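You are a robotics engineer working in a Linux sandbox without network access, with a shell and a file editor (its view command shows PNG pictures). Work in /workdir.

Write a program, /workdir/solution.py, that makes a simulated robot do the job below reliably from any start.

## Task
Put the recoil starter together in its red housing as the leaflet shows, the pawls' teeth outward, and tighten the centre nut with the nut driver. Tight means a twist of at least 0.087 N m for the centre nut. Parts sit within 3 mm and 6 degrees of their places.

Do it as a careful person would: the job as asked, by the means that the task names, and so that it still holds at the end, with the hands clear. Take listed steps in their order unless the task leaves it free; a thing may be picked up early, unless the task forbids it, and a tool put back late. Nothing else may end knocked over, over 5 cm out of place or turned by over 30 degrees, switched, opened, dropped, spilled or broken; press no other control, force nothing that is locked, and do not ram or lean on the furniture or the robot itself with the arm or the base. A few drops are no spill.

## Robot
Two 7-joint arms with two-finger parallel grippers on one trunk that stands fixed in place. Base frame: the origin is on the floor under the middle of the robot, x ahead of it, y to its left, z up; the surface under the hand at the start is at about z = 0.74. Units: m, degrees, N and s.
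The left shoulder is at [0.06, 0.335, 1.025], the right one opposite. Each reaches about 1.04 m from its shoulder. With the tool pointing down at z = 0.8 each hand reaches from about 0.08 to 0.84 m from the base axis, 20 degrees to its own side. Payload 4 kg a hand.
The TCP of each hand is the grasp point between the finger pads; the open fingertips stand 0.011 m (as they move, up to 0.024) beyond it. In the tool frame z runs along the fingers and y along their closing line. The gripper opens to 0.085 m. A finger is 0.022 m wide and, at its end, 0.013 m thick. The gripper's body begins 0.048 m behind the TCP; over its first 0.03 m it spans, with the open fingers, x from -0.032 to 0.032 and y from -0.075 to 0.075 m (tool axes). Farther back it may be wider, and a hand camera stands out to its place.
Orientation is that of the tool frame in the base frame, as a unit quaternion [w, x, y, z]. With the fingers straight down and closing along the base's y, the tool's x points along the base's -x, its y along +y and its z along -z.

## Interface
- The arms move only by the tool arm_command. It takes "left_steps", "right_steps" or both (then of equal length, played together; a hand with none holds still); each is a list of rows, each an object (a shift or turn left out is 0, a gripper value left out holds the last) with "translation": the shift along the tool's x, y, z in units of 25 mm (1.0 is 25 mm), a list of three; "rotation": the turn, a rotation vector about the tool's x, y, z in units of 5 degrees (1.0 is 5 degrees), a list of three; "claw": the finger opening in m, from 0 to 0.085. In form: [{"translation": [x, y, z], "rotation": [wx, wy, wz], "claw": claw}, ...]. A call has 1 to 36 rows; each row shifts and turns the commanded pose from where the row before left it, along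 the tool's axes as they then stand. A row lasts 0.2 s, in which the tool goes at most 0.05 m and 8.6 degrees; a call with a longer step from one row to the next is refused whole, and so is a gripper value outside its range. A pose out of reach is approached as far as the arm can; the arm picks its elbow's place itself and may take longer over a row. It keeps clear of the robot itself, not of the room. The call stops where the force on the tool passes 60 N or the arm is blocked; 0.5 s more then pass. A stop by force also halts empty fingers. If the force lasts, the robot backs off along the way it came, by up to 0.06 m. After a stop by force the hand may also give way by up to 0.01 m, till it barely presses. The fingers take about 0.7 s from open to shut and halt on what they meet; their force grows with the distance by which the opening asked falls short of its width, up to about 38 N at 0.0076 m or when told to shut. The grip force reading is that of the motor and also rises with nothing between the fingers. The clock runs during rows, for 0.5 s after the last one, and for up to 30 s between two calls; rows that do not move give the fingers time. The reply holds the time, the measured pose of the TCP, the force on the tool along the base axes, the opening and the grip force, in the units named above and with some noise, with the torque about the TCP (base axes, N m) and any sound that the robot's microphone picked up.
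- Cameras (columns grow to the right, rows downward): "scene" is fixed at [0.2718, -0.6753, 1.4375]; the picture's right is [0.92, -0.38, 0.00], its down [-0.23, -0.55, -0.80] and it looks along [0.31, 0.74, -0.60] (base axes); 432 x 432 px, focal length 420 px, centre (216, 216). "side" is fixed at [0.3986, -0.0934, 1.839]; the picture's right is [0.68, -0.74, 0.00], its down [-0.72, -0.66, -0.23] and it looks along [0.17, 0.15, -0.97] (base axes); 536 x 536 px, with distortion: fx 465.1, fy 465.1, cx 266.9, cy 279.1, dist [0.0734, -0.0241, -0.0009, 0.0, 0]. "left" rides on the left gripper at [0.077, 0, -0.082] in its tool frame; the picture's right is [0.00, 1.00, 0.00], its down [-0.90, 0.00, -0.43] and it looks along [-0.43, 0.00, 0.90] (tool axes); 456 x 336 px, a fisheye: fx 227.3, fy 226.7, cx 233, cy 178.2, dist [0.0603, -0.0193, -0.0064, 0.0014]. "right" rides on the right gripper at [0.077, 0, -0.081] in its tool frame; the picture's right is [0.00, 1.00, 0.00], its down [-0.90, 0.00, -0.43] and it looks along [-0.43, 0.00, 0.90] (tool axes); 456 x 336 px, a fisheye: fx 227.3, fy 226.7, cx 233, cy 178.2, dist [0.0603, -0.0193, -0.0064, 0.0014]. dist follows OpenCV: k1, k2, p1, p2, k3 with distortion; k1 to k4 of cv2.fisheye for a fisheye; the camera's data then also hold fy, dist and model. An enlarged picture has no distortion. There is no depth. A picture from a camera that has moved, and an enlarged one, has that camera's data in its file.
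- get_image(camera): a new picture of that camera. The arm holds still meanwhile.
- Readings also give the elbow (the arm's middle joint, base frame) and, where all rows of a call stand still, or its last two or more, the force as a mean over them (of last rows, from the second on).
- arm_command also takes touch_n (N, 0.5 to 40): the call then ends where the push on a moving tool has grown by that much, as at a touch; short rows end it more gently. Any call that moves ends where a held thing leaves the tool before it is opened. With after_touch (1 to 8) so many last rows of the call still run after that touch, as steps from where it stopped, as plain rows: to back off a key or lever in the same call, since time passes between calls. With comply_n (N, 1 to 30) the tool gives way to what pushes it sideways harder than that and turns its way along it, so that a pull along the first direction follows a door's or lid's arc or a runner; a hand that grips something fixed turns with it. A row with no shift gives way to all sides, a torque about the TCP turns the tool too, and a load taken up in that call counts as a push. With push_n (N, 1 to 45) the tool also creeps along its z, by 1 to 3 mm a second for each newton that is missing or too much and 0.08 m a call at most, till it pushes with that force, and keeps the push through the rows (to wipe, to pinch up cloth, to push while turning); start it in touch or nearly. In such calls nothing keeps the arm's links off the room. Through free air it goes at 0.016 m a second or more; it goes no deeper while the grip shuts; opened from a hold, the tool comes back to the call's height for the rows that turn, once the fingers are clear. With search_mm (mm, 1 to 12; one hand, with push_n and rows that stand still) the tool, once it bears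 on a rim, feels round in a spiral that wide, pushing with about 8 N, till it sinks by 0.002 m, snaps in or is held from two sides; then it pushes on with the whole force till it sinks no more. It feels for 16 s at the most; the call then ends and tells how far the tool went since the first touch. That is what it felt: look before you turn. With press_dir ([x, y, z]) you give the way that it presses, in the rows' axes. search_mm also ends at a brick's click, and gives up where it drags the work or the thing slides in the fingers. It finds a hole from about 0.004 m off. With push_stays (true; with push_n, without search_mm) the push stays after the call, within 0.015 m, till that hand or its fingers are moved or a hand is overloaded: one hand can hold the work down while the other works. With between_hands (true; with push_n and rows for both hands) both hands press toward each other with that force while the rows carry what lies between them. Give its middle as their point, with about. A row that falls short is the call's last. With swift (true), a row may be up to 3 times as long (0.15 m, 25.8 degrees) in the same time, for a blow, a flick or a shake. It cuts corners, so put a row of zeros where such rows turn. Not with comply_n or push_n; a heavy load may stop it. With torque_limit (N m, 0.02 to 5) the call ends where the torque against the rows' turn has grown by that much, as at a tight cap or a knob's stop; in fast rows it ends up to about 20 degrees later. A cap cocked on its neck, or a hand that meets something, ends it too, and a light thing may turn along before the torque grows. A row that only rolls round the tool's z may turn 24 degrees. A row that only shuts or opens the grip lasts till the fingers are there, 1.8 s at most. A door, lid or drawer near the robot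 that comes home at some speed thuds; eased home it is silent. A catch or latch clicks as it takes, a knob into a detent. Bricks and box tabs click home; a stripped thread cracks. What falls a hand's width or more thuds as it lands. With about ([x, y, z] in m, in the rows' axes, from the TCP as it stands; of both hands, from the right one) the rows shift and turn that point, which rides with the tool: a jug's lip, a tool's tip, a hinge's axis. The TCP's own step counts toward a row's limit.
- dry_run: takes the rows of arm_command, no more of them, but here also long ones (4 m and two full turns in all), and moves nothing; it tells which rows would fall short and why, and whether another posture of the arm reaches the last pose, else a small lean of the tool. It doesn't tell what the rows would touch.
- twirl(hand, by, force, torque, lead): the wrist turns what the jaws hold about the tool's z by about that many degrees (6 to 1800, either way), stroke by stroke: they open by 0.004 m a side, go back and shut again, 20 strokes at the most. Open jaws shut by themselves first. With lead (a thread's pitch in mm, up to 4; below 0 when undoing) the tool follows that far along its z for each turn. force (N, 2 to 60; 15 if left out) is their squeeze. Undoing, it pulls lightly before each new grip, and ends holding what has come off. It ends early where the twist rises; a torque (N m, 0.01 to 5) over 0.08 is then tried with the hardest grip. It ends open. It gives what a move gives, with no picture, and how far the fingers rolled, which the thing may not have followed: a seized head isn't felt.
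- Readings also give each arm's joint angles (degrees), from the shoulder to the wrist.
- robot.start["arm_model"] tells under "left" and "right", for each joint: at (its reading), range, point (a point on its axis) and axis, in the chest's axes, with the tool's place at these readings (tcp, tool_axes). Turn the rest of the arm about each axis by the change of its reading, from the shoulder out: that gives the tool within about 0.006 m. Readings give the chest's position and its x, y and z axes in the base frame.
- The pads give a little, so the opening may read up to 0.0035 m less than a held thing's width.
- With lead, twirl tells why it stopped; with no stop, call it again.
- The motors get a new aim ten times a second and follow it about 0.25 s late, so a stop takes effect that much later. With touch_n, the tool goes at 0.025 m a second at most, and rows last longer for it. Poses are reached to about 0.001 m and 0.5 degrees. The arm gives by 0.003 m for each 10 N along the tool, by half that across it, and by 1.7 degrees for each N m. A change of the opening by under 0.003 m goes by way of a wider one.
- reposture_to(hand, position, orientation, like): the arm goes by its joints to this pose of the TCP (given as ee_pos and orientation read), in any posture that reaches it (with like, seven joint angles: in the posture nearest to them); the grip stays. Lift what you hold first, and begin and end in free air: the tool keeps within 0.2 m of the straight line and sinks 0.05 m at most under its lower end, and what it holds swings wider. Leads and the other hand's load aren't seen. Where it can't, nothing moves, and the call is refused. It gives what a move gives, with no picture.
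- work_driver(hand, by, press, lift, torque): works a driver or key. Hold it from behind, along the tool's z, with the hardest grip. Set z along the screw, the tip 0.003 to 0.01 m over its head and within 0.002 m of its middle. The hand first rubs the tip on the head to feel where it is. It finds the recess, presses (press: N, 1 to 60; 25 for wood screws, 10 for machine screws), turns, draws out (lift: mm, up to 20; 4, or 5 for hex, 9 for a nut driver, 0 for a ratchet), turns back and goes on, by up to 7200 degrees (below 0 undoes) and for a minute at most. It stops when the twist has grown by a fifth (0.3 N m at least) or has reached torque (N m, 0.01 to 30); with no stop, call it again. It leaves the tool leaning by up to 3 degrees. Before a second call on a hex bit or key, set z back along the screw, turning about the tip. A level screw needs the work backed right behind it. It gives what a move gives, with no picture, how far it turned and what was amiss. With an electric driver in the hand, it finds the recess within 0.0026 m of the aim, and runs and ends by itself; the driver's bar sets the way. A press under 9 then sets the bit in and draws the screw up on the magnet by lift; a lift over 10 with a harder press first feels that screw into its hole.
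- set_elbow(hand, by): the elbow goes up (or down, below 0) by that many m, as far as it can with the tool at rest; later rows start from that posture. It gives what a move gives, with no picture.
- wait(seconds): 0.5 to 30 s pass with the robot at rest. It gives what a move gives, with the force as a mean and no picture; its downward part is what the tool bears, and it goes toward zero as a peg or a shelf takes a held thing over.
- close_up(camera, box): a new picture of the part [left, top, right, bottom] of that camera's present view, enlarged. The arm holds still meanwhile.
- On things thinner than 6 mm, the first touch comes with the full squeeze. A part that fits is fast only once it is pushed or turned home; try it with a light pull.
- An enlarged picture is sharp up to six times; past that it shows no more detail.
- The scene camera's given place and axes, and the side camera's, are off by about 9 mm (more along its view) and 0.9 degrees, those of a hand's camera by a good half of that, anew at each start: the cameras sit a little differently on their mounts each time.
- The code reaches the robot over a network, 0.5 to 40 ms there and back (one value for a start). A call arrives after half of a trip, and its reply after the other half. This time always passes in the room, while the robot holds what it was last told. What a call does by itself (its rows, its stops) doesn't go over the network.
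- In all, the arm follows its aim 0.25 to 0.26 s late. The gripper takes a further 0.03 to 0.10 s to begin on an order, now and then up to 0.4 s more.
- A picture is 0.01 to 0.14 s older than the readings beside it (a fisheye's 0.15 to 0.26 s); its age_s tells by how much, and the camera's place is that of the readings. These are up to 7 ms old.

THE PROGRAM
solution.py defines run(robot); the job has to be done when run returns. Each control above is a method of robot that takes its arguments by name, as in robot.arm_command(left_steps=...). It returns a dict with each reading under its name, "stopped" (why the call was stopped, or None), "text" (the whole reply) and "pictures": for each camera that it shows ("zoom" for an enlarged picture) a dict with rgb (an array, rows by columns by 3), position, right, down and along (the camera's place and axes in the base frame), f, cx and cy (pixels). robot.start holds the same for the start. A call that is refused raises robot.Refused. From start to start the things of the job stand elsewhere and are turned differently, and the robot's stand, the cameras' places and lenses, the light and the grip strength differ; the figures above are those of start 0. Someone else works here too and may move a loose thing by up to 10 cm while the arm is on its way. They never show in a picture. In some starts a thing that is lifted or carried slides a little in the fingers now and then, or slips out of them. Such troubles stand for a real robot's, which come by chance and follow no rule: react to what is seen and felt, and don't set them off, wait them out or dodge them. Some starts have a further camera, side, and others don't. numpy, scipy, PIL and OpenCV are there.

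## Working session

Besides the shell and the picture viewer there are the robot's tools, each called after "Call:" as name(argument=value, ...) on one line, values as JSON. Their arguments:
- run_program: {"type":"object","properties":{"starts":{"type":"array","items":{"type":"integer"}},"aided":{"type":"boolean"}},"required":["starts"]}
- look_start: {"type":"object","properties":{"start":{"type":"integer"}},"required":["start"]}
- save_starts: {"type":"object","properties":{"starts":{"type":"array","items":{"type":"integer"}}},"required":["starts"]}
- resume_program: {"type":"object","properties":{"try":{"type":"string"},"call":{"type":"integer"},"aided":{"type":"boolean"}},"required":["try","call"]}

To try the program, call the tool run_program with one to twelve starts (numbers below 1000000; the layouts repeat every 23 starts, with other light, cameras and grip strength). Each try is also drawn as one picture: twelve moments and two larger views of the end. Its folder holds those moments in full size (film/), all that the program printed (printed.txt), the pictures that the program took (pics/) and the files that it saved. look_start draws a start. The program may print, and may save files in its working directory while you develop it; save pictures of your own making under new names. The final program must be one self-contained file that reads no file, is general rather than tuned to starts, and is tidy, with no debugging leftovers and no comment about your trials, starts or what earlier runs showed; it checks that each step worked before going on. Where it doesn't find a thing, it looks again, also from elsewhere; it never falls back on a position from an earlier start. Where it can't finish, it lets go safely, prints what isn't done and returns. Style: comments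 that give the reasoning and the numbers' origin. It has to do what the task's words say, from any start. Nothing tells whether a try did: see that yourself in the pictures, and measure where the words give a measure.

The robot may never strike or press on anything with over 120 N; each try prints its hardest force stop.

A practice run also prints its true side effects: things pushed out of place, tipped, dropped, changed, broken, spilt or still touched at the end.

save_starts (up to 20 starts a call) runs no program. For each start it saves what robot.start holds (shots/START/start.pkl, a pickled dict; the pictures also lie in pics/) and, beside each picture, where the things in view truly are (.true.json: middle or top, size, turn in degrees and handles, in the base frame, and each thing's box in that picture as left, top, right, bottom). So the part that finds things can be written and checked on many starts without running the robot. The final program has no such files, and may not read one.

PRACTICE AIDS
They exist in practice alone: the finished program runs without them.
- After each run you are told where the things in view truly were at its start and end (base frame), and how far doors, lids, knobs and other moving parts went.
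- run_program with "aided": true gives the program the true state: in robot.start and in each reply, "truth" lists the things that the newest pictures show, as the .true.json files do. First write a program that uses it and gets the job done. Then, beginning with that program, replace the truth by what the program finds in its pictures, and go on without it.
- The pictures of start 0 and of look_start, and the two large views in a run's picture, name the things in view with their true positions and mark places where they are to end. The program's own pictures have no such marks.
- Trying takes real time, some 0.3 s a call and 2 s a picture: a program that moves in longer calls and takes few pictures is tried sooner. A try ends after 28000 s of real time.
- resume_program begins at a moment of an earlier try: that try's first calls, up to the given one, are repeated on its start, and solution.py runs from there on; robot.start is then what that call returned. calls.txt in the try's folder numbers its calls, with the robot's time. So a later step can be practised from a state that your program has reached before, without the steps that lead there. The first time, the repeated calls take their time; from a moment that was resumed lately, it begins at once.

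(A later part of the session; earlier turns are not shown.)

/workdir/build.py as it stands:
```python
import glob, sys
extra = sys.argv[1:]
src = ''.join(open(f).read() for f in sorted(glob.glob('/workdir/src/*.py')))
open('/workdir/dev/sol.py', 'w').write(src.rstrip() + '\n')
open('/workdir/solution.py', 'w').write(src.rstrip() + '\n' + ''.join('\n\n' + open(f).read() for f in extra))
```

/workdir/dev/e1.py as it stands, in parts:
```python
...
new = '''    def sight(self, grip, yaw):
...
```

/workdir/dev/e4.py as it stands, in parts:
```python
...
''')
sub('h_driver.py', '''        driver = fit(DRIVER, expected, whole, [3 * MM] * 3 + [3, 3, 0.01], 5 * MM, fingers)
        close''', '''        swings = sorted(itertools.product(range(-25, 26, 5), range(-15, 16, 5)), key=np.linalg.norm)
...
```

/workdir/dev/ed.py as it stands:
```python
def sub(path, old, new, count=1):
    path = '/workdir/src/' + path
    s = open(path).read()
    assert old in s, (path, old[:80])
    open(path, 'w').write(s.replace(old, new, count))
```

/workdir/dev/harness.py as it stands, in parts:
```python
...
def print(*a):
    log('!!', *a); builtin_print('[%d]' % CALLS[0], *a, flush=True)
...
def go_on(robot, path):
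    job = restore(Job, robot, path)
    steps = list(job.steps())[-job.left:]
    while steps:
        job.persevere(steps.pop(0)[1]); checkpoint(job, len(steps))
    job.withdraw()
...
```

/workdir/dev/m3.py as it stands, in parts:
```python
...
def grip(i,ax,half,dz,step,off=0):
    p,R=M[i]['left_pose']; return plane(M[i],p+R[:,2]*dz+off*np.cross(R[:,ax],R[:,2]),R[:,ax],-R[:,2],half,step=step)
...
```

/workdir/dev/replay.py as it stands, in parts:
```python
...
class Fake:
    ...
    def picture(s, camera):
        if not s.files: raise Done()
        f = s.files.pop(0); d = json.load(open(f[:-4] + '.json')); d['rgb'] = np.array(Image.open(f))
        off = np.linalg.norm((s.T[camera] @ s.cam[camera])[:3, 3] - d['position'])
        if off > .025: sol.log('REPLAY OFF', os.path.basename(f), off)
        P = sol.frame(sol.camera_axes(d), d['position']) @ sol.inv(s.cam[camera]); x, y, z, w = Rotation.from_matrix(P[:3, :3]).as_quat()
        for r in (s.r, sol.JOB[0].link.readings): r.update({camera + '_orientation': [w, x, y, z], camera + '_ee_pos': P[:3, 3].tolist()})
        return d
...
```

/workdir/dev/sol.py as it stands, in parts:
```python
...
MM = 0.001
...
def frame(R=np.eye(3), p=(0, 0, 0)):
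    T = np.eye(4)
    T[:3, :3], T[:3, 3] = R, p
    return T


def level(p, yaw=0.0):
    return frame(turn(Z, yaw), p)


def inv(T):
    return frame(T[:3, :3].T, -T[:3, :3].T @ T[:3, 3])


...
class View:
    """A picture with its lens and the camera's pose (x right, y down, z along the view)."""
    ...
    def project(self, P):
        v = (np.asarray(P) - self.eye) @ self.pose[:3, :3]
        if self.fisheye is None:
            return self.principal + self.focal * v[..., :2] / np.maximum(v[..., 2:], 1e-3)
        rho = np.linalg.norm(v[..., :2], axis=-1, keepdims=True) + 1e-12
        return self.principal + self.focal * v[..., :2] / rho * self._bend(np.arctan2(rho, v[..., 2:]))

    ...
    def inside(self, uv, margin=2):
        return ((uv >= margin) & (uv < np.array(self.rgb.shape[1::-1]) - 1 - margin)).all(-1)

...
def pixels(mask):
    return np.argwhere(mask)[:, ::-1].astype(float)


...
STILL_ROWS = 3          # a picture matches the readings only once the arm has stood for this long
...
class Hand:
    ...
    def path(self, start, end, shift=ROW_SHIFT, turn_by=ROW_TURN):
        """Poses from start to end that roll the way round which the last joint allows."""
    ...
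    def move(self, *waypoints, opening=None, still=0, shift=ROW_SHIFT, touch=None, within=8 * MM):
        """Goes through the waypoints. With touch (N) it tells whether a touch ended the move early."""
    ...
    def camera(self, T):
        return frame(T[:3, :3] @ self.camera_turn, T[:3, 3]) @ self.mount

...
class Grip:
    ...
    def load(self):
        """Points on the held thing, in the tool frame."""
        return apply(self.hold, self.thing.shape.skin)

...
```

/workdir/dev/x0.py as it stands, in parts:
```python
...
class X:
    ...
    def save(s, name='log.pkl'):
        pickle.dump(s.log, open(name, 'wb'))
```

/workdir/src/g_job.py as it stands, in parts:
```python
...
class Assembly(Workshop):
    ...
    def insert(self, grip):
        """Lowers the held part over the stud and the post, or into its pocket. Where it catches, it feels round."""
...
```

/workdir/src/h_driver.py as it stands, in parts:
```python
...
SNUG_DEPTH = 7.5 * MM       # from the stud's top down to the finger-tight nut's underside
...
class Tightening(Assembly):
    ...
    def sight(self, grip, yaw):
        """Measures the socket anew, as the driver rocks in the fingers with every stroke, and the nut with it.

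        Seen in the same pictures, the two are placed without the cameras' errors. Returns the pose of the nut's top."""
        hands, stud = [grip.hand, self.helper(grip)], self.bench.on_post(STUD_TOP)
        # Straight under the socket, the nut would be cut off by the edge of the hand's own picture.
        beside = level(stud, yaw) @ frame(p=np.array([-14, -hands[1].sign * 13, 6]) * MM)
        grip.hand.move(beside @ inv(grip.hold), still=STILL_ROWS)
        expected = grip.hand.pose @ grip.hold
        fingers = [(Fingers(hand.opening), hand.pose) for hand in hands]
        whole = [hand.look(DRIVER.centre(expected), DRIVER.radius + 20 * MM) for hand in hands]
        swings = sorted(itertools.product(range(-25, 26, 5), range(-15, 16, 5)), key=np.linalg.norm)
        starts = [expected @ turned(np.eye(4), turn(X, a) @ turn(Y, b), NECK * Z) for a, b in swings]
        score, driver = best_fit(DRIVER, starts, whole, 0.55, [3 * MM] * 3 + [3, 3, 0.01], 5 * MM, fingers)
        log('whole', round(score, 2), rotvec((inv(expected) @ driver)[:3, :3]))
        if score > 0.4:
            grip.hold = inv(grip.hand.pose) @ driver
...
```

```bash
cd /workdir; cat > /tmp/e2.py <<'E'
import sys; sys.path.insert(0,'dev')
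from ed import sub
sub('h_driver.py',"""        # Straight under the socket, the nut would be cut off by the edge of the hand's own picture.
        beside = level(stud, yaw) @ frame(p=np.array([-14, -hands[1].sign * 13, 6]) * MM)
        grip.hand.move(beside @ inv(grip.hold), still=STILL_ROWS)
""","""        # The driver stands back till the hand's own picture has the whole nut in it, whose radius there is 5 pixels.
        for back in range(14, 45, 3):
            tool = level(stud, yaw) @ frame(p=np.array([-back, -hands[1].sign * 13, 6]) * MM) @ inv(grip.hold)
            view = View(grip.hand.lens, grip.hand.camera(tool))
            if view.inside(view.project(stud - SNUG_DEPTH * Z), margin=6):
                break
        log('back', back)
        grip.hand.move(tool, still=STILL_ROWS)
""")
E
python3 /tmp/e2.py; grep -n CHECKPOINT runs/059_start19/log.txt runs/052_start1/log.txt | tail -40 | cut -c1-90 | grep "POINT [345] "; cat > dev/r21.py <<'E'
def run(robot):
    try: go_on(robot, STATE)
    except Cap: builtin_print('capped')
E
```

```text
runs/059_start19/log.txt:85:[282 525] CHECKPOINT 5 cpu 135
runs/059_start19/log.txt:108:[337 780] CHECKPOINT 4 cpu 139
runs/059_start19/log.txt:111:[352 802] CHECKPOINT 3 cpu 142
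runs/052_start1/log.txt:93:[309 547] CHECKPOINT 5 cpu 131
runs/052_start1/log.txt:108:[345 767] CHECKPOINT 4 cpu 132
runs/052_start1/log.txt:111:[362 791] CHECKPOINT 3 cpu 136
```

```bash
cd /workdir; echo "STATE='/workdir/runs/052_start1/state_362.pkl'" > dev/r21s.py; python3 build.py dev/harness.py dev/r21s.py dev/r21.py; ls runs/052_start1/state_362.pkl; sed -n 360,364p runs/052_start1/calls.txt; grep " sight " runs/052_start1/log.txt | cut -c1-140; grep -l "state_" dev/r1*.py | head -3; cat dev/r19.py 2>/dev/null | head
```

```text
runs/052_start1/state_362.pkl
360 789.3 s close_up
361 791.3 s arm_command
362 791.3 s close_up
363 797.3 s arm_command
364 800.8 s arm_command
[381 830] sight 0.71 [0.66, 0.68] [0.02, 0.56] tip [ 3.43 -1.5  -0.26] nut [-0.02  0.11 -7.72] 19 neck [-1.13  0.41 15.61] 0.0276 
[402 854] sight 0.73 [0.68, 0.68] [0.3, 0.57] tip [-0.26  0.73  0.3 ] nut [-0.1 -0.4 -7.5] 3 neck [-1.28  0.12 15.22] 0.0276 
[421 877] sight 0.73 [0.69, 0.69] [0.24, 0.55] tip [0.26 2.08 0.03] nut [ 0.   -0.25 -7.83] 1 neck [-1.31  0.11 15.25] 0.0276 
[440 900] sight 0.73 [0.67, 0.71] [0.26, 0.56] tip [-0.51  1.97  0.2 ] nut [ 0.05 -0.45 -7.92] 1 neck [-1.17 -1.   14.57] 0.0276 
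dev/r10.py
dev/r11.py
_true_up = Assembly.true_up_reel
def _true_up2(self, offset, tolerance):
    log('before', truth_of(self, 'centre nut', 'steel', 'plate', 'reel'))
    return _true_up(self, -1 if offset else 0, tolerance)
Assembly.true_up_reel = _true_up2
```

Call:
resume_program(try="052_start1", call=362, aided=true)

```text
start 1: the program ran to its end; ended at 1460 s after 439 calls; force stops 1, the hardest at 68 N; side effects: none; picture: runs/070_start1/film.png
truly, at the start (base frame, m): spring cassette middle [0.736, 0.31, 0.746], turned 110.0 degrees; blue thrust washer middle [0.552, -0.082, 0.766], turned -89.0 degrees; rope reel middle [0.571, 0.352, 0.755], turned 123.0 degrees; orange pawl middle [0.712, -0.044, 0.747], turned -137.0 degrees; orange pawl middle [0.538, 0.155, 0.763], turned -128.0 degrees; friction spring middle [0.466, 0.049, 0.758], turned -16.0 degrees; guide plate middle [0.736, -0.209, 0.746], turned -115.0 degrees; steel washer middle [0.553, -0.142, 0.765], turned -89.0 degrees; centre nut middle [0.413, 0.052, 0.742], turned 137.0 degrees; starter parts holder middle [0.503, -0.142, 0.752], turned -89.0 degrees; nut driver middle [0.728, 0.135, 0.755], turned -80.0 degrees
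truly, at the end (base frame, m): spring cassette middle [0.555, 0.1, 0.762], turned 83.0 degrees; blue thrust washer middle [0.556, 0.1, 0.77], turned -78.0 degrees; rope reel middle [0.556, 0.1, 0.788], turned 90.0 degrees; orange pawl middle [0.556, 0.132, 0.805], turned 90.0 degrees; orange pawl middle [0.555, 0.067, 0.805], turned -90.0 degrees; friction spring middle [0.555, 0.099, 0.809], turned 15.0 degrees; guide plate middle [0.735, -0.21, 0.746], turned -116.0 degrees; steel washer middle [0.553, -0.142, 0.765], turned -89.0 degrees; nut driver middle [0.726, 0.134, 0.755], turned -81.0 degrees; leaflet middle [0.945, 0.206, 0.873], turned -99.0 degrees; starter parts holder middle [0.503, -0.142, 0.752], turned -89.0 degrees
[363] Trying again, as the right hand fell short.
[416] Trying again, as the cameras do not show the socket and the nut.
[434] Trying again, as the left hand stopped in row 5 (left hand): the held thing left the tool; the commanded pose is now the measured one.
[487] Trying again, as the cameras do not show the socket and the nut.
[514] Trying again, as the cameras do not show the socket and the nut.
[541] Trying again, as the cameras do not show the socket and the nut.
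[598] Trying again, as the cameras do not show the socket and the nut.
[624] Trying again, as the cameras do not show the socket and the nut.
[649] Trying again, as the cameras do not show the socket and the nut.
[706] Trying again, as the cameras do not show the socket and the nut.
[731] Trying again, as the cameras do not show the socket and the nut.
[756] Trying again, as the cameras do not show the socket and the nut.
capped
```

```bash
cd /workdir; head -30 runs/070_start1/log.txt | cut -c1-260; head -5 runs/070_start1/calls.txt; sed -n 358,366p runs/070_start1/calls.txt; wc -l runs/070_start1/calls.txt; grep -n "!!\|insert guide\|grip guide\|SOUND" runs/052_start1/log.txt | cut -c1-200
```

```text
[363 621] short t: 620.8
left_ee_pos: [0.4225, 0.4952, 1.0633]
left_orientation: [0.003, -0.529, 0.848, -0.002]
left_contact_force: [0.3, 0.5, 0.4]
left_moment: [-0.01, -0.02, -0.01]
left_grip_width: 0.0851
left_finger_force: 0.0
left_joint angles: [-6.5, 12.3, 23.2, 90.1, -5.2, 78.4, 146.4]
left_elbow: [0.15, 0.349, 1.4355]
right_ee_pos: [0.7472, -0.2513, 1.0031]
right_orientation: [0.038, -0.106, 0.993, 0.023]
right_contact_force: [0.1, 0.0, 0.5]
right_moment: [0.04, 0.0, 0.03]
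right_grip_width: 0.0853
right_finger_force: 0.0
right_joint angles: [-0.5, 69.2, -103.3, 15.7, 95.2, 108.8, 175.3]
right_elbow: [0 [-0.5, 69.2, -103.3, 15.7, 95.2, 108.8, 175.3] [[-0.429, 0.903, 0.0, 0.42], [0.903, 0.429, 0.0, -0.5], [0.0, 0.0, -1.0, 1.05], [0.0, 0.0, 0.0, 1.0]]
[363 621] !! Trying again, as the right hand fell short.
[398 650] confirm holder [2.61 1.   2.48 1.67]
[398 650]   ribs [0.27, -0.0]
[402 678] inspect driver 0.7 [0.7268, 0.1361, 0.7541] 100.471 [([0.728, 0.135, 0.755], -80.0, 0)]
[402 678] stock 
      housing [0.555, 0.1, 0.788] rest 0
      spring cassette [0.555, 0.1, 0.762] rest 0
      blue washer [0.556, 0.101, 0.77] rest 0
      rope reel [0.555, 0.1, 0.788] rest 0
      pawl [0.555, 0.069, 0.805] rest 0
      pawl [0.555, 0.133, 0.805] rest 0
      friction spring [0.555, 0.101, 0.809] rest 0
      guide plate [0.556, 0.101, 0.821] rest 0
1 2.5 s reposture_to
2 4.9 s reposture_to
3 9.1 s arm_command
4 9.1 s get_image
5 11.2 s arm_command
358 610.6 s arm_command
359 615.3 s arm_command
360 615.4 s close_up
361 617.3 s arm_command
362 617.3 s close_up
363 620.8 s arm_command
364 622.9 s arm_command
365 627.9 s reposture_to
366 629.4 s arm_command
801 runs/070_start1/calls.txt
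83:[277 509] grip guide plate [0.34 0.07 0.07] 0.3
85:[284 519] insert guide plate [0. 0.] 0.5 0.0 [-1.9 -4.   1.8] [-0.04  0.27]
149:[483 970] !! The starter is assembled and its nut is tight.
```

View /workdir/runs/070_start1/film.png

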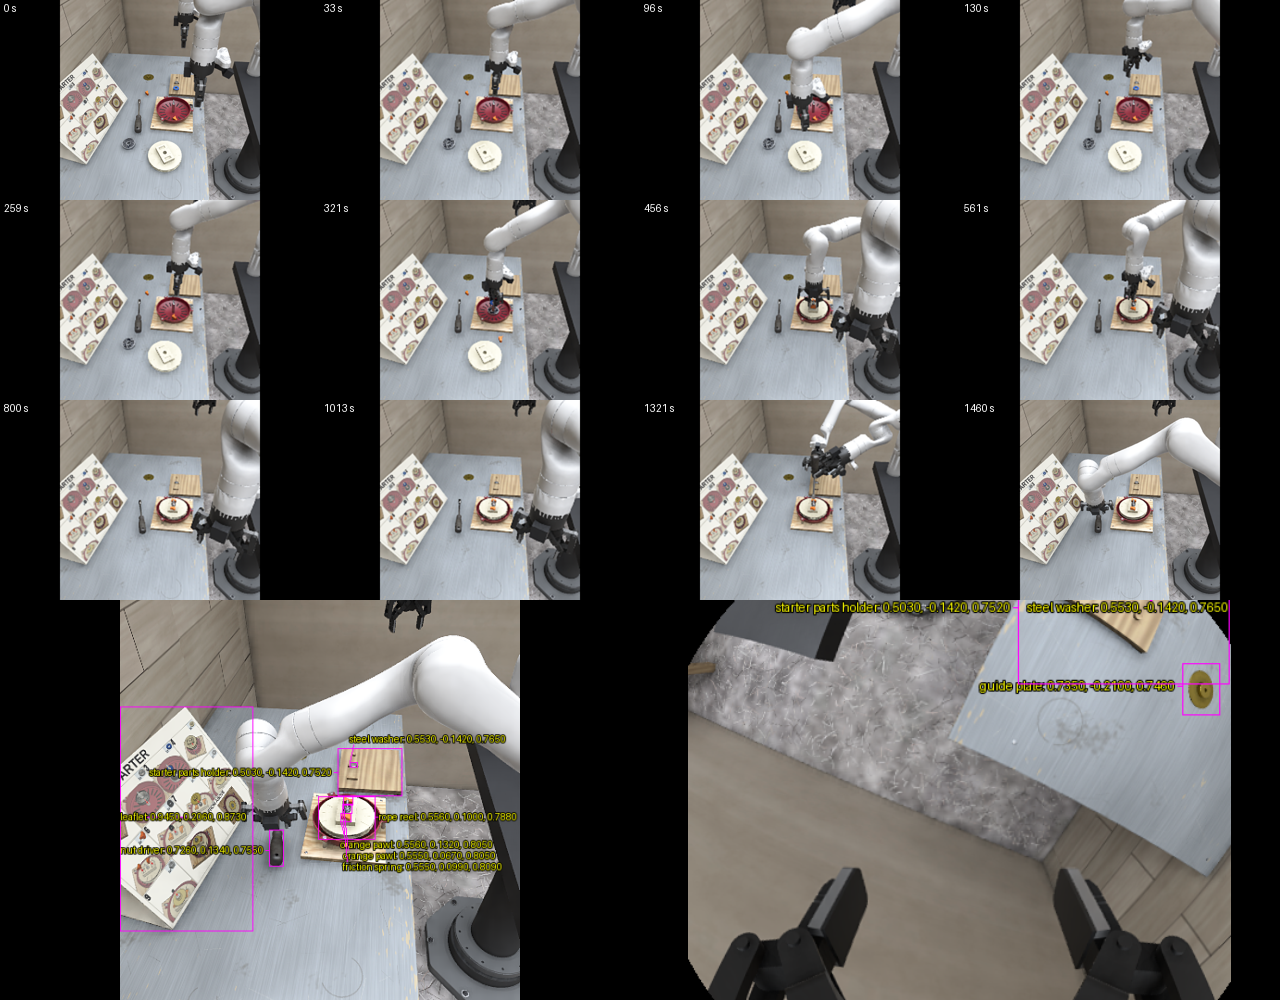

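```bash
cd /workdir; grep -n "stop \|back\| sight \|SOUND" runs/070_start1/log.txt | cut -c1-190 | head -30; diff <(head -362 runs/052_start1/calls.txt) <(head -362 runs/070_start1/calls.txt) | grep '^[<>]' | sort -k2,2n -s | head -8; python3 - <<'E'
a=[l.split() for l in open('/workdir/runs/052_start1/calls.txt')][:362]; b=[l.split() for l in open('/workdir/runs/070_start1/calls.txt')][:362]
prev=0
for x,y in zip(a,b):
    d=float(x[1])-float(y[1])
    if abs(d-prev)>.35: print(x,y,round(d,1))
    prev=d
E
```

```text
39:[411 706] back 32
41:[416 708] sight 0.72 [0.73, 0.6] [0.26, 0.01] tip [ 2.49  0.63 -0.66] nut [-0.73 -0.66 -5.5 ] 6 neck [-0.23  0.25 15.19] 0.0275 
43:[420 723]   stop arm_command stopped in row 12 (left hand): the force on the tool changed
48:[434 751]   stop arm_command stopped in row 5 (left hand): the held thing left the tool; the commanded pose is now the measured one
71:[482 834] back 32
73:[487 836] sight 0.73 [0.73, 0.59] [0.24, 0.03] tip [ 1.82  1.28 -1.28] nut [-0.48 -0.49 -5.87] 6 neck [ 0.7   0.88 15.44] 0.0276 
79:[509 891] back 32
81:[514 893] sight 0.72 [0.71, 0.6] [0.2, 0.01] tip [ 2.    1.98 -1.38] nut [-0.32 -0.84 -5.53] 4 neck [-0.61  0.88 15.53] 0.0275 
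83:[518 909]   stop arm_command stopped in row 12 (left hand): the force on the tool changed
88:[536 947] back 32
90:[541 949] sight 0.73 [0.73, 0.58] [0.24, 0.07] tip [ 2.27  1.07 -1.49] nut [  1.62   3.87 -10.1 ] 39 neck [ 0.38  0.85 14.51] 0.0278 
92:[545 965]   stop arm_command stopped in row 12 (left hand): the force on the tool changed
114:[593 1046] back 32
116:[598 1048] sight 0.74 [0.73, 0.64] [0.23, 0.06] tip [ 2.07  1.32 -0.97] nut [ 1.36  2.26 -8.59] 41 neck [ 0.3   0.87 15.34] 0.0275 
122:[619 1102] back 32
124:[624 1104] sight 0.72 [0.7, 0.58] [0.31, 0.07] tip [ 2.61  1.37 -1.06] nut [ 1.62  3.71 -9.39] 38 neck [-0.32  0.89 14.65] 0.027 
130:[644 1160] back 32
132:[649 1162] sight 0.72 [0.69, 0.6] [0.29, 0.06] tip [ 1.3  -0.81 -1.  ] nut [ 1.35  3.68 -9.12] 37 neck [-0.32  0.97 14.44] 0.0277 
155:[701 1267] back 35
157:[706 1269] sight 0.71 [0.73, 0.62] [0.23, 0.0] tip [ 3.87  0.11 -0.96] nut [-0.33 -0.55 -5.95] 5 neck [-0.04  1.   15.21] 0.0274 
163:[726 1321] back 32
165:[731 1323] sight 0.73 [0.74, 0.62] [0.25, 0.07] tip [ 2.17 -0.3  -2.22] nut [-0.53 -0.84 -5.38] 5 neck [ 0.49  0.96 14.87] 0.0275 
167:[735 1338]   stop arm_command stopped in row 13 (left hand): the force on the tool changed
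172:[751 1377] back 32
174:[756 1379] sight 0.72 [0.7, 0.6] [0.22, 0.07] tip [ 2.6   2.34 -1.02] nut [-0.48 -1.34 -4.98] 4 neck [-0.39  0.82 14.28] 0.0273 
176:[760 1395]   stop arm_command stopped in row 12 (left hand): the force on the tool changed
< 14 32.6 s arm_command
> 14 32.5 s arm_command
< 15 32.6 s close_up
> 15 32.5 s close_up
< 21 45.3 s close_up
> 21 45.2 s close_up
< 22 50.7 s arm_command
> 22 50.6 s arm_command
['38', '63.7', 's', 'arm_command'] ['38', '62.9', 's', 'arm_command'] 0.8
['48', '68.6', 's', 'arm_command'] ['48', '68.5', 's', 'arm_command'] 0.1
['82', '209.2', 's', 'arm_command'] ['82', '210.0', 's', 'arm_command'] -0.8
['84', '211.9', 's', 'arm_command'] ['84', '212.0', 's', 'arm_command'] -0.1
['152', '325.6', 's', 'arm_command'] ['152', '325.4', 's', 'arm_command'] 0.2
['159', '331.8', 's', 'arm_command'] ['159', '331.1', 's', 'arm_command'] 0.7
['185', '370.9', 's', 'arm_command'] ['185', '370.9', 's', 'arm_command'] 0.0
['202', '396.9', 's', 'arm_command'] ['202', '397.0', 's', 'arm_command'] -0.1
['205', '401.6', 's', 'arm_command'] ['205', '402.4', 's', 'arm_command'] -0.8
['225', '430.3', 's', 'arm_command'] ['225', '431.1', 's', 'arm_command'] -0.8
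['247', '470.3', 's', 'arm_command'] ['247', '470.7', 's', 'arm_command'] -0.4
['280', '514.1', 's', 'arm_command'] ['280', '514.0', 's', 'arm_command'] 0.1
['282', '516.4', 's', 'arm_command'] ['282', '515.5', 's', 'arm_command'] 0.9
['285', '520.2', 's', 'arm_command'] ['285', '518.9', 's', 'arm_command'] 1.3
['321', '560.3', 's', 'arm_command'] ['321', '558.5', 's', 'arm_command'] 1.8
['323', '607.3', 's', 'twirl'] ['323', '561.5', 's', 'twirl'] 45.8
['327', '617.3', 's', 'arm_command'] ['327', '567.8', 's', 'arm_command'] 49.5
['329', '619.3', 's', 'arm_command'] ['329', '568.5', 's', 'arm_command'] 50.8
['337', '684.2', 's', 'twirl'] ['337', '580.4', 's', 'twirl'] 103.8
['338', '744.7', 's', 'twirl'] ['338', '582.4', 's', 'twirl'] 162.3
['339', '755.4', 's', 'twirl'] ['339', '584.4', 's', 'twirl'] 171.0
['342', '764.8', 's', 'arm_command'] ['342', '591.2', 's', 'arm_command'] 173.6
['344', '766.8', 's', 'arm_command'] ['344', '591.9', 's', 'arm_command'] 174.9
['348', '771.5', 's', 'arm_command'] ['348', '596.1', 's', 'arm_command'] 175.4
['357', '783.6', 's', 'arm_command'] ['357', '608.8', 's', 'arm_command'] 174.8
['358', '784.6', 's', 'arm_command'] ['358', '610.6', 's', 'arm_command'] 174.0
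```

```bash
cd /workdir; grep "stop " runs/070_start1/log.txt | cut -d']' -f2 | cut -c1-110 | sort | uniq -c; python3 - <<'E'
import pickle,glob,numpy as np
from PIL import Image
fs=sorted(glob.glob('runs/070_start1/kept_*.pkl'))[:2]+sorted(glob.glob('runs/052_start1/kept_*.pkl'))[:1]
im=Image.new('RGB',(400*len(fs),800))
for i,f in enumerate(fs):
    k=pickle.load(open(f,'rb'))
    for j,v in enumerate(k[2]): im.paste(Image.fromarray(v['rgb']).resize((400,400)),(400*i,400*j))
im.save('v/back.png')
E
```

```text
      4    stop arm_command stopped in row 12 (left hand): the force on the tool changed
      1    stop arm_command stopped in row 13 (left hand): the force on the tool changed
      1    stop arm_command stopped in row 5 (left hand): the held thing left the tool; the commanded pose is now the 
```

View /workdir/v/back.png

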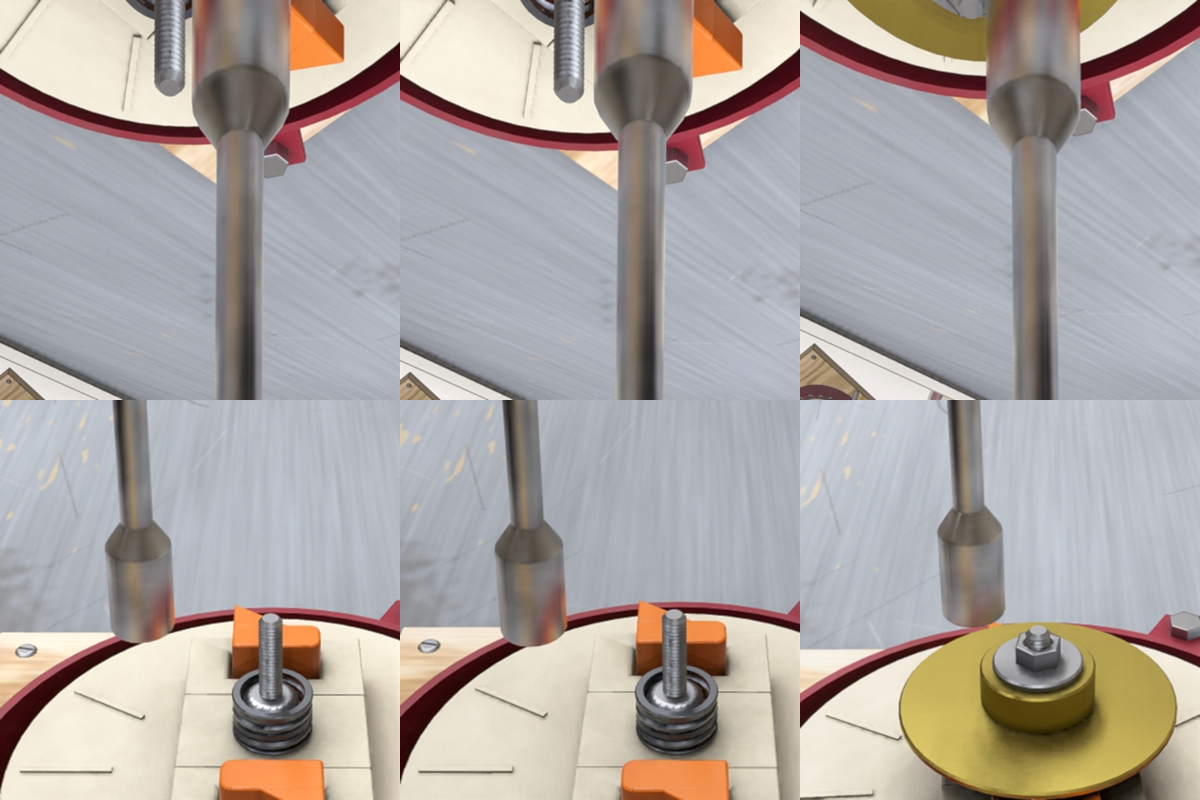

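```bash
cd /workdir; python3 - <<'E'
import sys; sys.path.insert(0,'dev')
from ed import sub
sub('h_driver.py',"-hands[1].sign * 13, 6]","-hands[1].sign * 15, 6]")
E
python3 final.py; cp solution.py final_v4.py; rm -rf src_bak_11; cp -r src src_bak_11; diff final_v3.py final_v4.py
```

```text
unbound: set()
unused: set()
attributes set only: set()
long lines: [] lines 2335
2087,2089c2087,2093
<         # Straight under the socket, the nut would be cut off by the edge of the hand's own picture.
<         beside = level(stud, yaw) @ frame(p=np.array([-14, -hands[1].sign * 13, 6]) * MM)
<         grip.hand.move(beside @ inv(grip.hold), still=STILL_ROWS)
---
>         # The driver stands back till the hand's own picture has the whole nut in it, whose radius there is 5 pixels.
>         for back in range(14, 45, 3):
>             tool = level(stud, yaw) @ frame(p=np.array([-back, -hands[1].sign * 15, 6]) * MM) @ inv(grip.hold)
>             view = View(grip.hand.lens, grip.hand.camera(tool))
>             if view.inside(view.project(stud - SNUG_DEPTH * Z), margin=6):
>                 break
>         grip.hand.move(tool, still=STILL_ROWS)
```

Call:
run_program(starts=[106,93,88,96,86])

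```text
start 106: the program ran to its end; ended at 1395 s after 637 calls; force stops 0; side effects: none; picture: runs/071_start106/film.png
truly, at the start (base frame, m): spring cassette middle [0.666, 0.162, 0.746], turned -105.0 degrees; blue thrust washer middle [0.714, -0.295, 0.766], turned -94.0 degrees; rope reel middle [0.75, 0.304, 0.755], turned -102.0 degrees; orange pawl middle [0.519, -0.395, 0.747], turned 74.0 degrees; orange pawl middle [0.599, -0.395, 0.763], turned 65.0 degrees; friction spring middle [0.66, -0.443, 0.762], turned -67.0 degrees; guide plate middle [0.841, -0.385, 0.746], turned -61.0 degrees; steel washer middle [0.71, -0.355, 0.765], turned -94.0 degrees; starter parts holder middle [0.661, -0.352, 0.752], turned -94.0 degrees
truly, at the end (base frame, m): spring cassette middle [0.655, -0.05, 0.762], turned -165.0 degrees; blue thrust washer middle [0.655, -0.051, 0.77], turned -77.0 degrees; rope reel middle [0.655, -0.05, 0.788], turned -89.0 degrees; orange pawl middle [0.654, -0.018, 0.805], turned 90.0 degrees; orange pawl middle [0.655, -0.082, 0.805], turned -89.0 degrees; friction spring middle [0.654, -0.049, 0.808], turned -95.0 degrees; guide plate middle [0.656, -0.05, 0.82], turned -46.0 degrees; steel washer middle [0.655, -0.05, 0.827], turned -74.0 degrees; centre nut middle [0.655, -0.05, 0.83], turned -148.0 degrees; starter parts holder middle [0.661, -0.352, 0.752], turned -94.0 degrees
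Trying again, as the right hand stopped in row 16 (right hand): the held thing left the tool; the commanded pose is now the measured one.
Trying again, as the friction spring was not where it was thought to be.
Trying again, as the fingers did not close on the centre nut as planned.
Trying again, as the centre nut was not where it was thought to be.
The starter is assembled and its nut is tight.

start 93: the program ran to its end; ended at 1213 s after 588 calls; force stops 0; side effects: none; picture: runs/071_start93/film.png
truly, at the start (base frame, m): spring cassette middle [0.736, 0.31, 0.746], turned 110.0 degrees; blue thrust washer middle [0.552, -0.082, 0.766], turned -89.0 degrees; rope reel middle [0.571, 0.352, 0.755], turned 123.0 degrees; orange pawl middle [0.712, -0.044, 0.747], turned -137.0 degrees; orange pawl middle [0.538, 0.155, 0.763], turned -128.0 degrees; friction spring middle [0.466, 0.049, 0.758], turned -16.0 degrees; guide plate middle [0.736, -0.209, 0.746], turned -115.0 degrees; steel washer middle [0.553, -0.142, 0.765], turned -89.0 degrees; starter parts holder middle [0.503, -0.142, 0.752], turned -89.0 degrees
truly, at the end (base frame, m): spring cassette middle [0.554, 0.1, 0.762], turned 79.0 degrees; blue thrust washer middle [0.554, 0.1, 0.77], turned -72.0 degrees; rope reel middle [0.555, 0.101, 0.788], turned 89.0 degrees; orange pawl middle [0.555, 0.069, 0.805], turned -91.0 degrees; orange pawl middle [0.556, 0.132, 0.805], turned 90.0 degrees; friction spring middle [0.554, 0.1, 0.808], turned 15.0 degrees; guide plate middle [0.556, 0.1, 0.82], turned -95.0 degrees; steel washer middle [0.555, 0.101, 0.827], turned -79.0 degrees; centre nut middle [0.555, 0.1, 0.83], turned -82.0 degrees
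Trying again, as the left hand stopped in row 12 (left hand): the held thing left the tool; the commanded pose is now the measured one.
Trying again, as the fingers did not close on the pawl as planned.
Trying again, as the pawl was not where it was thought to be.
Trying again, as the left hand stopped in row 7 (left hand): the held thing left the tool; the commanded pose is now the measured one.
Trying again, as the nut driver was not where it was thought to be.
The starter is assembled and its nut is tight.

start 88: the program ran to its end; ended at 970 s after 460 calls; force stops 0; side effects: none; picture: runs/071_start88/film.png
truly, at the start (base frame, m): spring cassette middle [0.77, 0.342, 0.746], turned -87.0 degrees; blue thrust washer middle [0.585, -0.148, 0.766], turned -96.0 degrees; rope reel middle [0.551, 0.403, 0.755], turned 86.0 degrees; orange pawl middle [0.561, 0.038, 0.763], turned -30.0 degrees; orange pawl middle [0.621, -0.041, 0.747], turned 152.0 degrees; friction spring middle [0.674, -0.19, 0.746], turned -71.0 degrees; guide plate middle [0.689, -0.301, 0.746], turned 94.0 degrees; steel washer middle [0.578, -0.207, 0.765], turned -96.0 degrees; starter parts holder middle [0.529, -0.202, 0.752], turned -96.0 degrees; nut driver middle [0.749, 0.019, 0.755], turned -92.0 degrees; leaflet middle [0.896, 0.0, 0.873], turned -92.0 degrees
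truly, at the end (base frame, m): spring cassette middle [0.555, 0.1, 0.762], turned -120.0 degrees; blue thrust washer middle [0.554, 0.101, 0.77], turned -82.0 degrees; rope reel middle [0.555, 0.1, 0.788], turned 88.0 degrees; orange pawl middle [0.554, 0.069, 0.805], turned -92.0 degrees; orange pawl middle [0.556, 0.132, 0.805], turned 88.0 degrees; friction spring middle [0.555, 0.101, 0.808], turned -92.0 degrees; guide plate middle [0.556, 0.1, 0.82], turned 110.0 degrees; steel washer middle [0.555, 0.101, 0.827], turned -77.0 degrees; centre nut middle [0.555, 0.1, 0.83], turned -145.0 degrees; starter parts holder middle [0.529, -0.202, 0.752], turned -96.0 degrees
The starter is assembled and its nut is tight.

start 96: the program ran to its end; ended at 1073 s after 530 calls; force stops 0; side effects: none; picture: runs/071_start96/film.png
truly, at the start (base frame, m): spring cassette middle [0.745, 0.377, 0.746], turned -116.0 degrees; blue thrust washer middle [0.622, -0.075, 0.766], turned -86.0 degrees; rope reel middle [0.505, 0.409, 0.755], turned -175.0 degrees; orange pawl middle [0.786, -0.053, 0.744], turned 112.0 degrees; orange pawl middle [0.526, 0.186, 0.763], turned 49.0 degrees; friction spring middle [0.701, -0.113, 0.747], turned -68.0 degrees; guide plate middle [0.736, -0.091, 0.746], turned -168.0 degrees; steel washer middle [0.626, -0.135, 0.765], turned -86.0 degrees; centre nut middle [0.424, -0.194, 0.742], turned 167.0 degrees; starter parts holder middle [0.576, -0.138, 0.752], turned -86.0 degrees
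truly, at the end (base frame, m): spring cassette middle [0.554, 0.15, 0.762], turned -137.0 degrees; blue thrust washer middle [0.556, 0.15, 0.77], turned -72.0 degrees; rope reel middle [0.555, 0.15, 0.787], turned 88.0 degrees; orange pawl middle [0.553, 0.118, 0.805], turned -92.0 degrees; orange pawl middle [0.556, 0.182, 0.805], turned 87.0 degrees; friction spring middle [0.555, 0.151, 0.808], turned -38.0 degrees; guide plate middle [0.556, 0.15, 0.82], turned -162.0 degrees; steel washer middle [0.556, 0.15, 0.827], turned -63.0 degrees; centre nut middle [0.555, 0.15, 0.83], turned 127.0 degrees
The starter is assembled and its nut is tight.

start 86: the program ran to its end; ended at 1171 s after 561 calls; force stops 0; side effects: none; picture: runs/071_start86/film.png
truly, at the start (base frame, m): spring cassette middle [0.79, 0.175, 0.746], turned -68.0 degrees; blue thrust washer middle [0.587, -0.242, 0.766], turned -90.0 degrees; rope reel middle [0.536, 0.22, 0.755], turned -31.0 degrees; orange pawl middle [0.481, -0.352, 0.763], turned -171.0 degrees; orange pawl middle [0.694, -0.262, 0.745], turned -179.0 degrees; friction spring middle [0.763, -0.289, 0.746], turned 68.0 degrees; guide plate middle [0.692, -0.302, 0.746], turned -179.0 degrees; steel washer middle [0.588, -0.302, 0.765], turned -90.0 degrees; centre nut middle [0.496, -0.077, 0.758], turned -104.0 degrees; starter parts holder middle [0.538, -0.303, 0.752], turned -90.0 degrees; nut driver middle [0.737, -0.13, 0.755], turned -79.0 degrees
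truly, at the end (base frame, m): spring cassette middle [0.555, -0.05, 0.762], turned -91.0 degrees; blue thrust washer middle [0.555, -0.05, 0.77], turned -72.0 degrees; rope reel middle [0.555, -0.05, 0.788], turned -89.0 degrees; orange pawl middle [0.555, -0.082, 0.805], turned -89.0 degrees; orange pawl middle [0.554, -0.018, 0.805], turned 91.0 degrees; friction spring middle [0.555, -0.049, 0.808], turned 34.0 degrees; guide plate middle [0.556, -0.05, 0.82], turned -163.0 degrees; steel washer middle [0.555, -0.05, 0.827], turned -50.0 degrees; centre nut middle [0.555, -0.05, 0.83], turned -40.0 degrees; starter parts holder middle [0.538, -0.303, 0.752], turned -90.0 degrees
Trying again, as the friction spring is no longer where it was.
Trying again, as the friction spring was not where it was thought to be.
The starter is assembled and its nut is tight.
```

```bash
cd /workdir; cmp solution.py final_v4.py && echo "solution.py == final_v4.py"; cmp solution.py runs/071_start106/solution.py && echo "same as run 071"; ls runs | tail -7
```

```text
solution.py == final_v4.py
same as run 071
069_start99
070_start1
071_start106
071_start86
071_start88
071_start93
071_start96
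```

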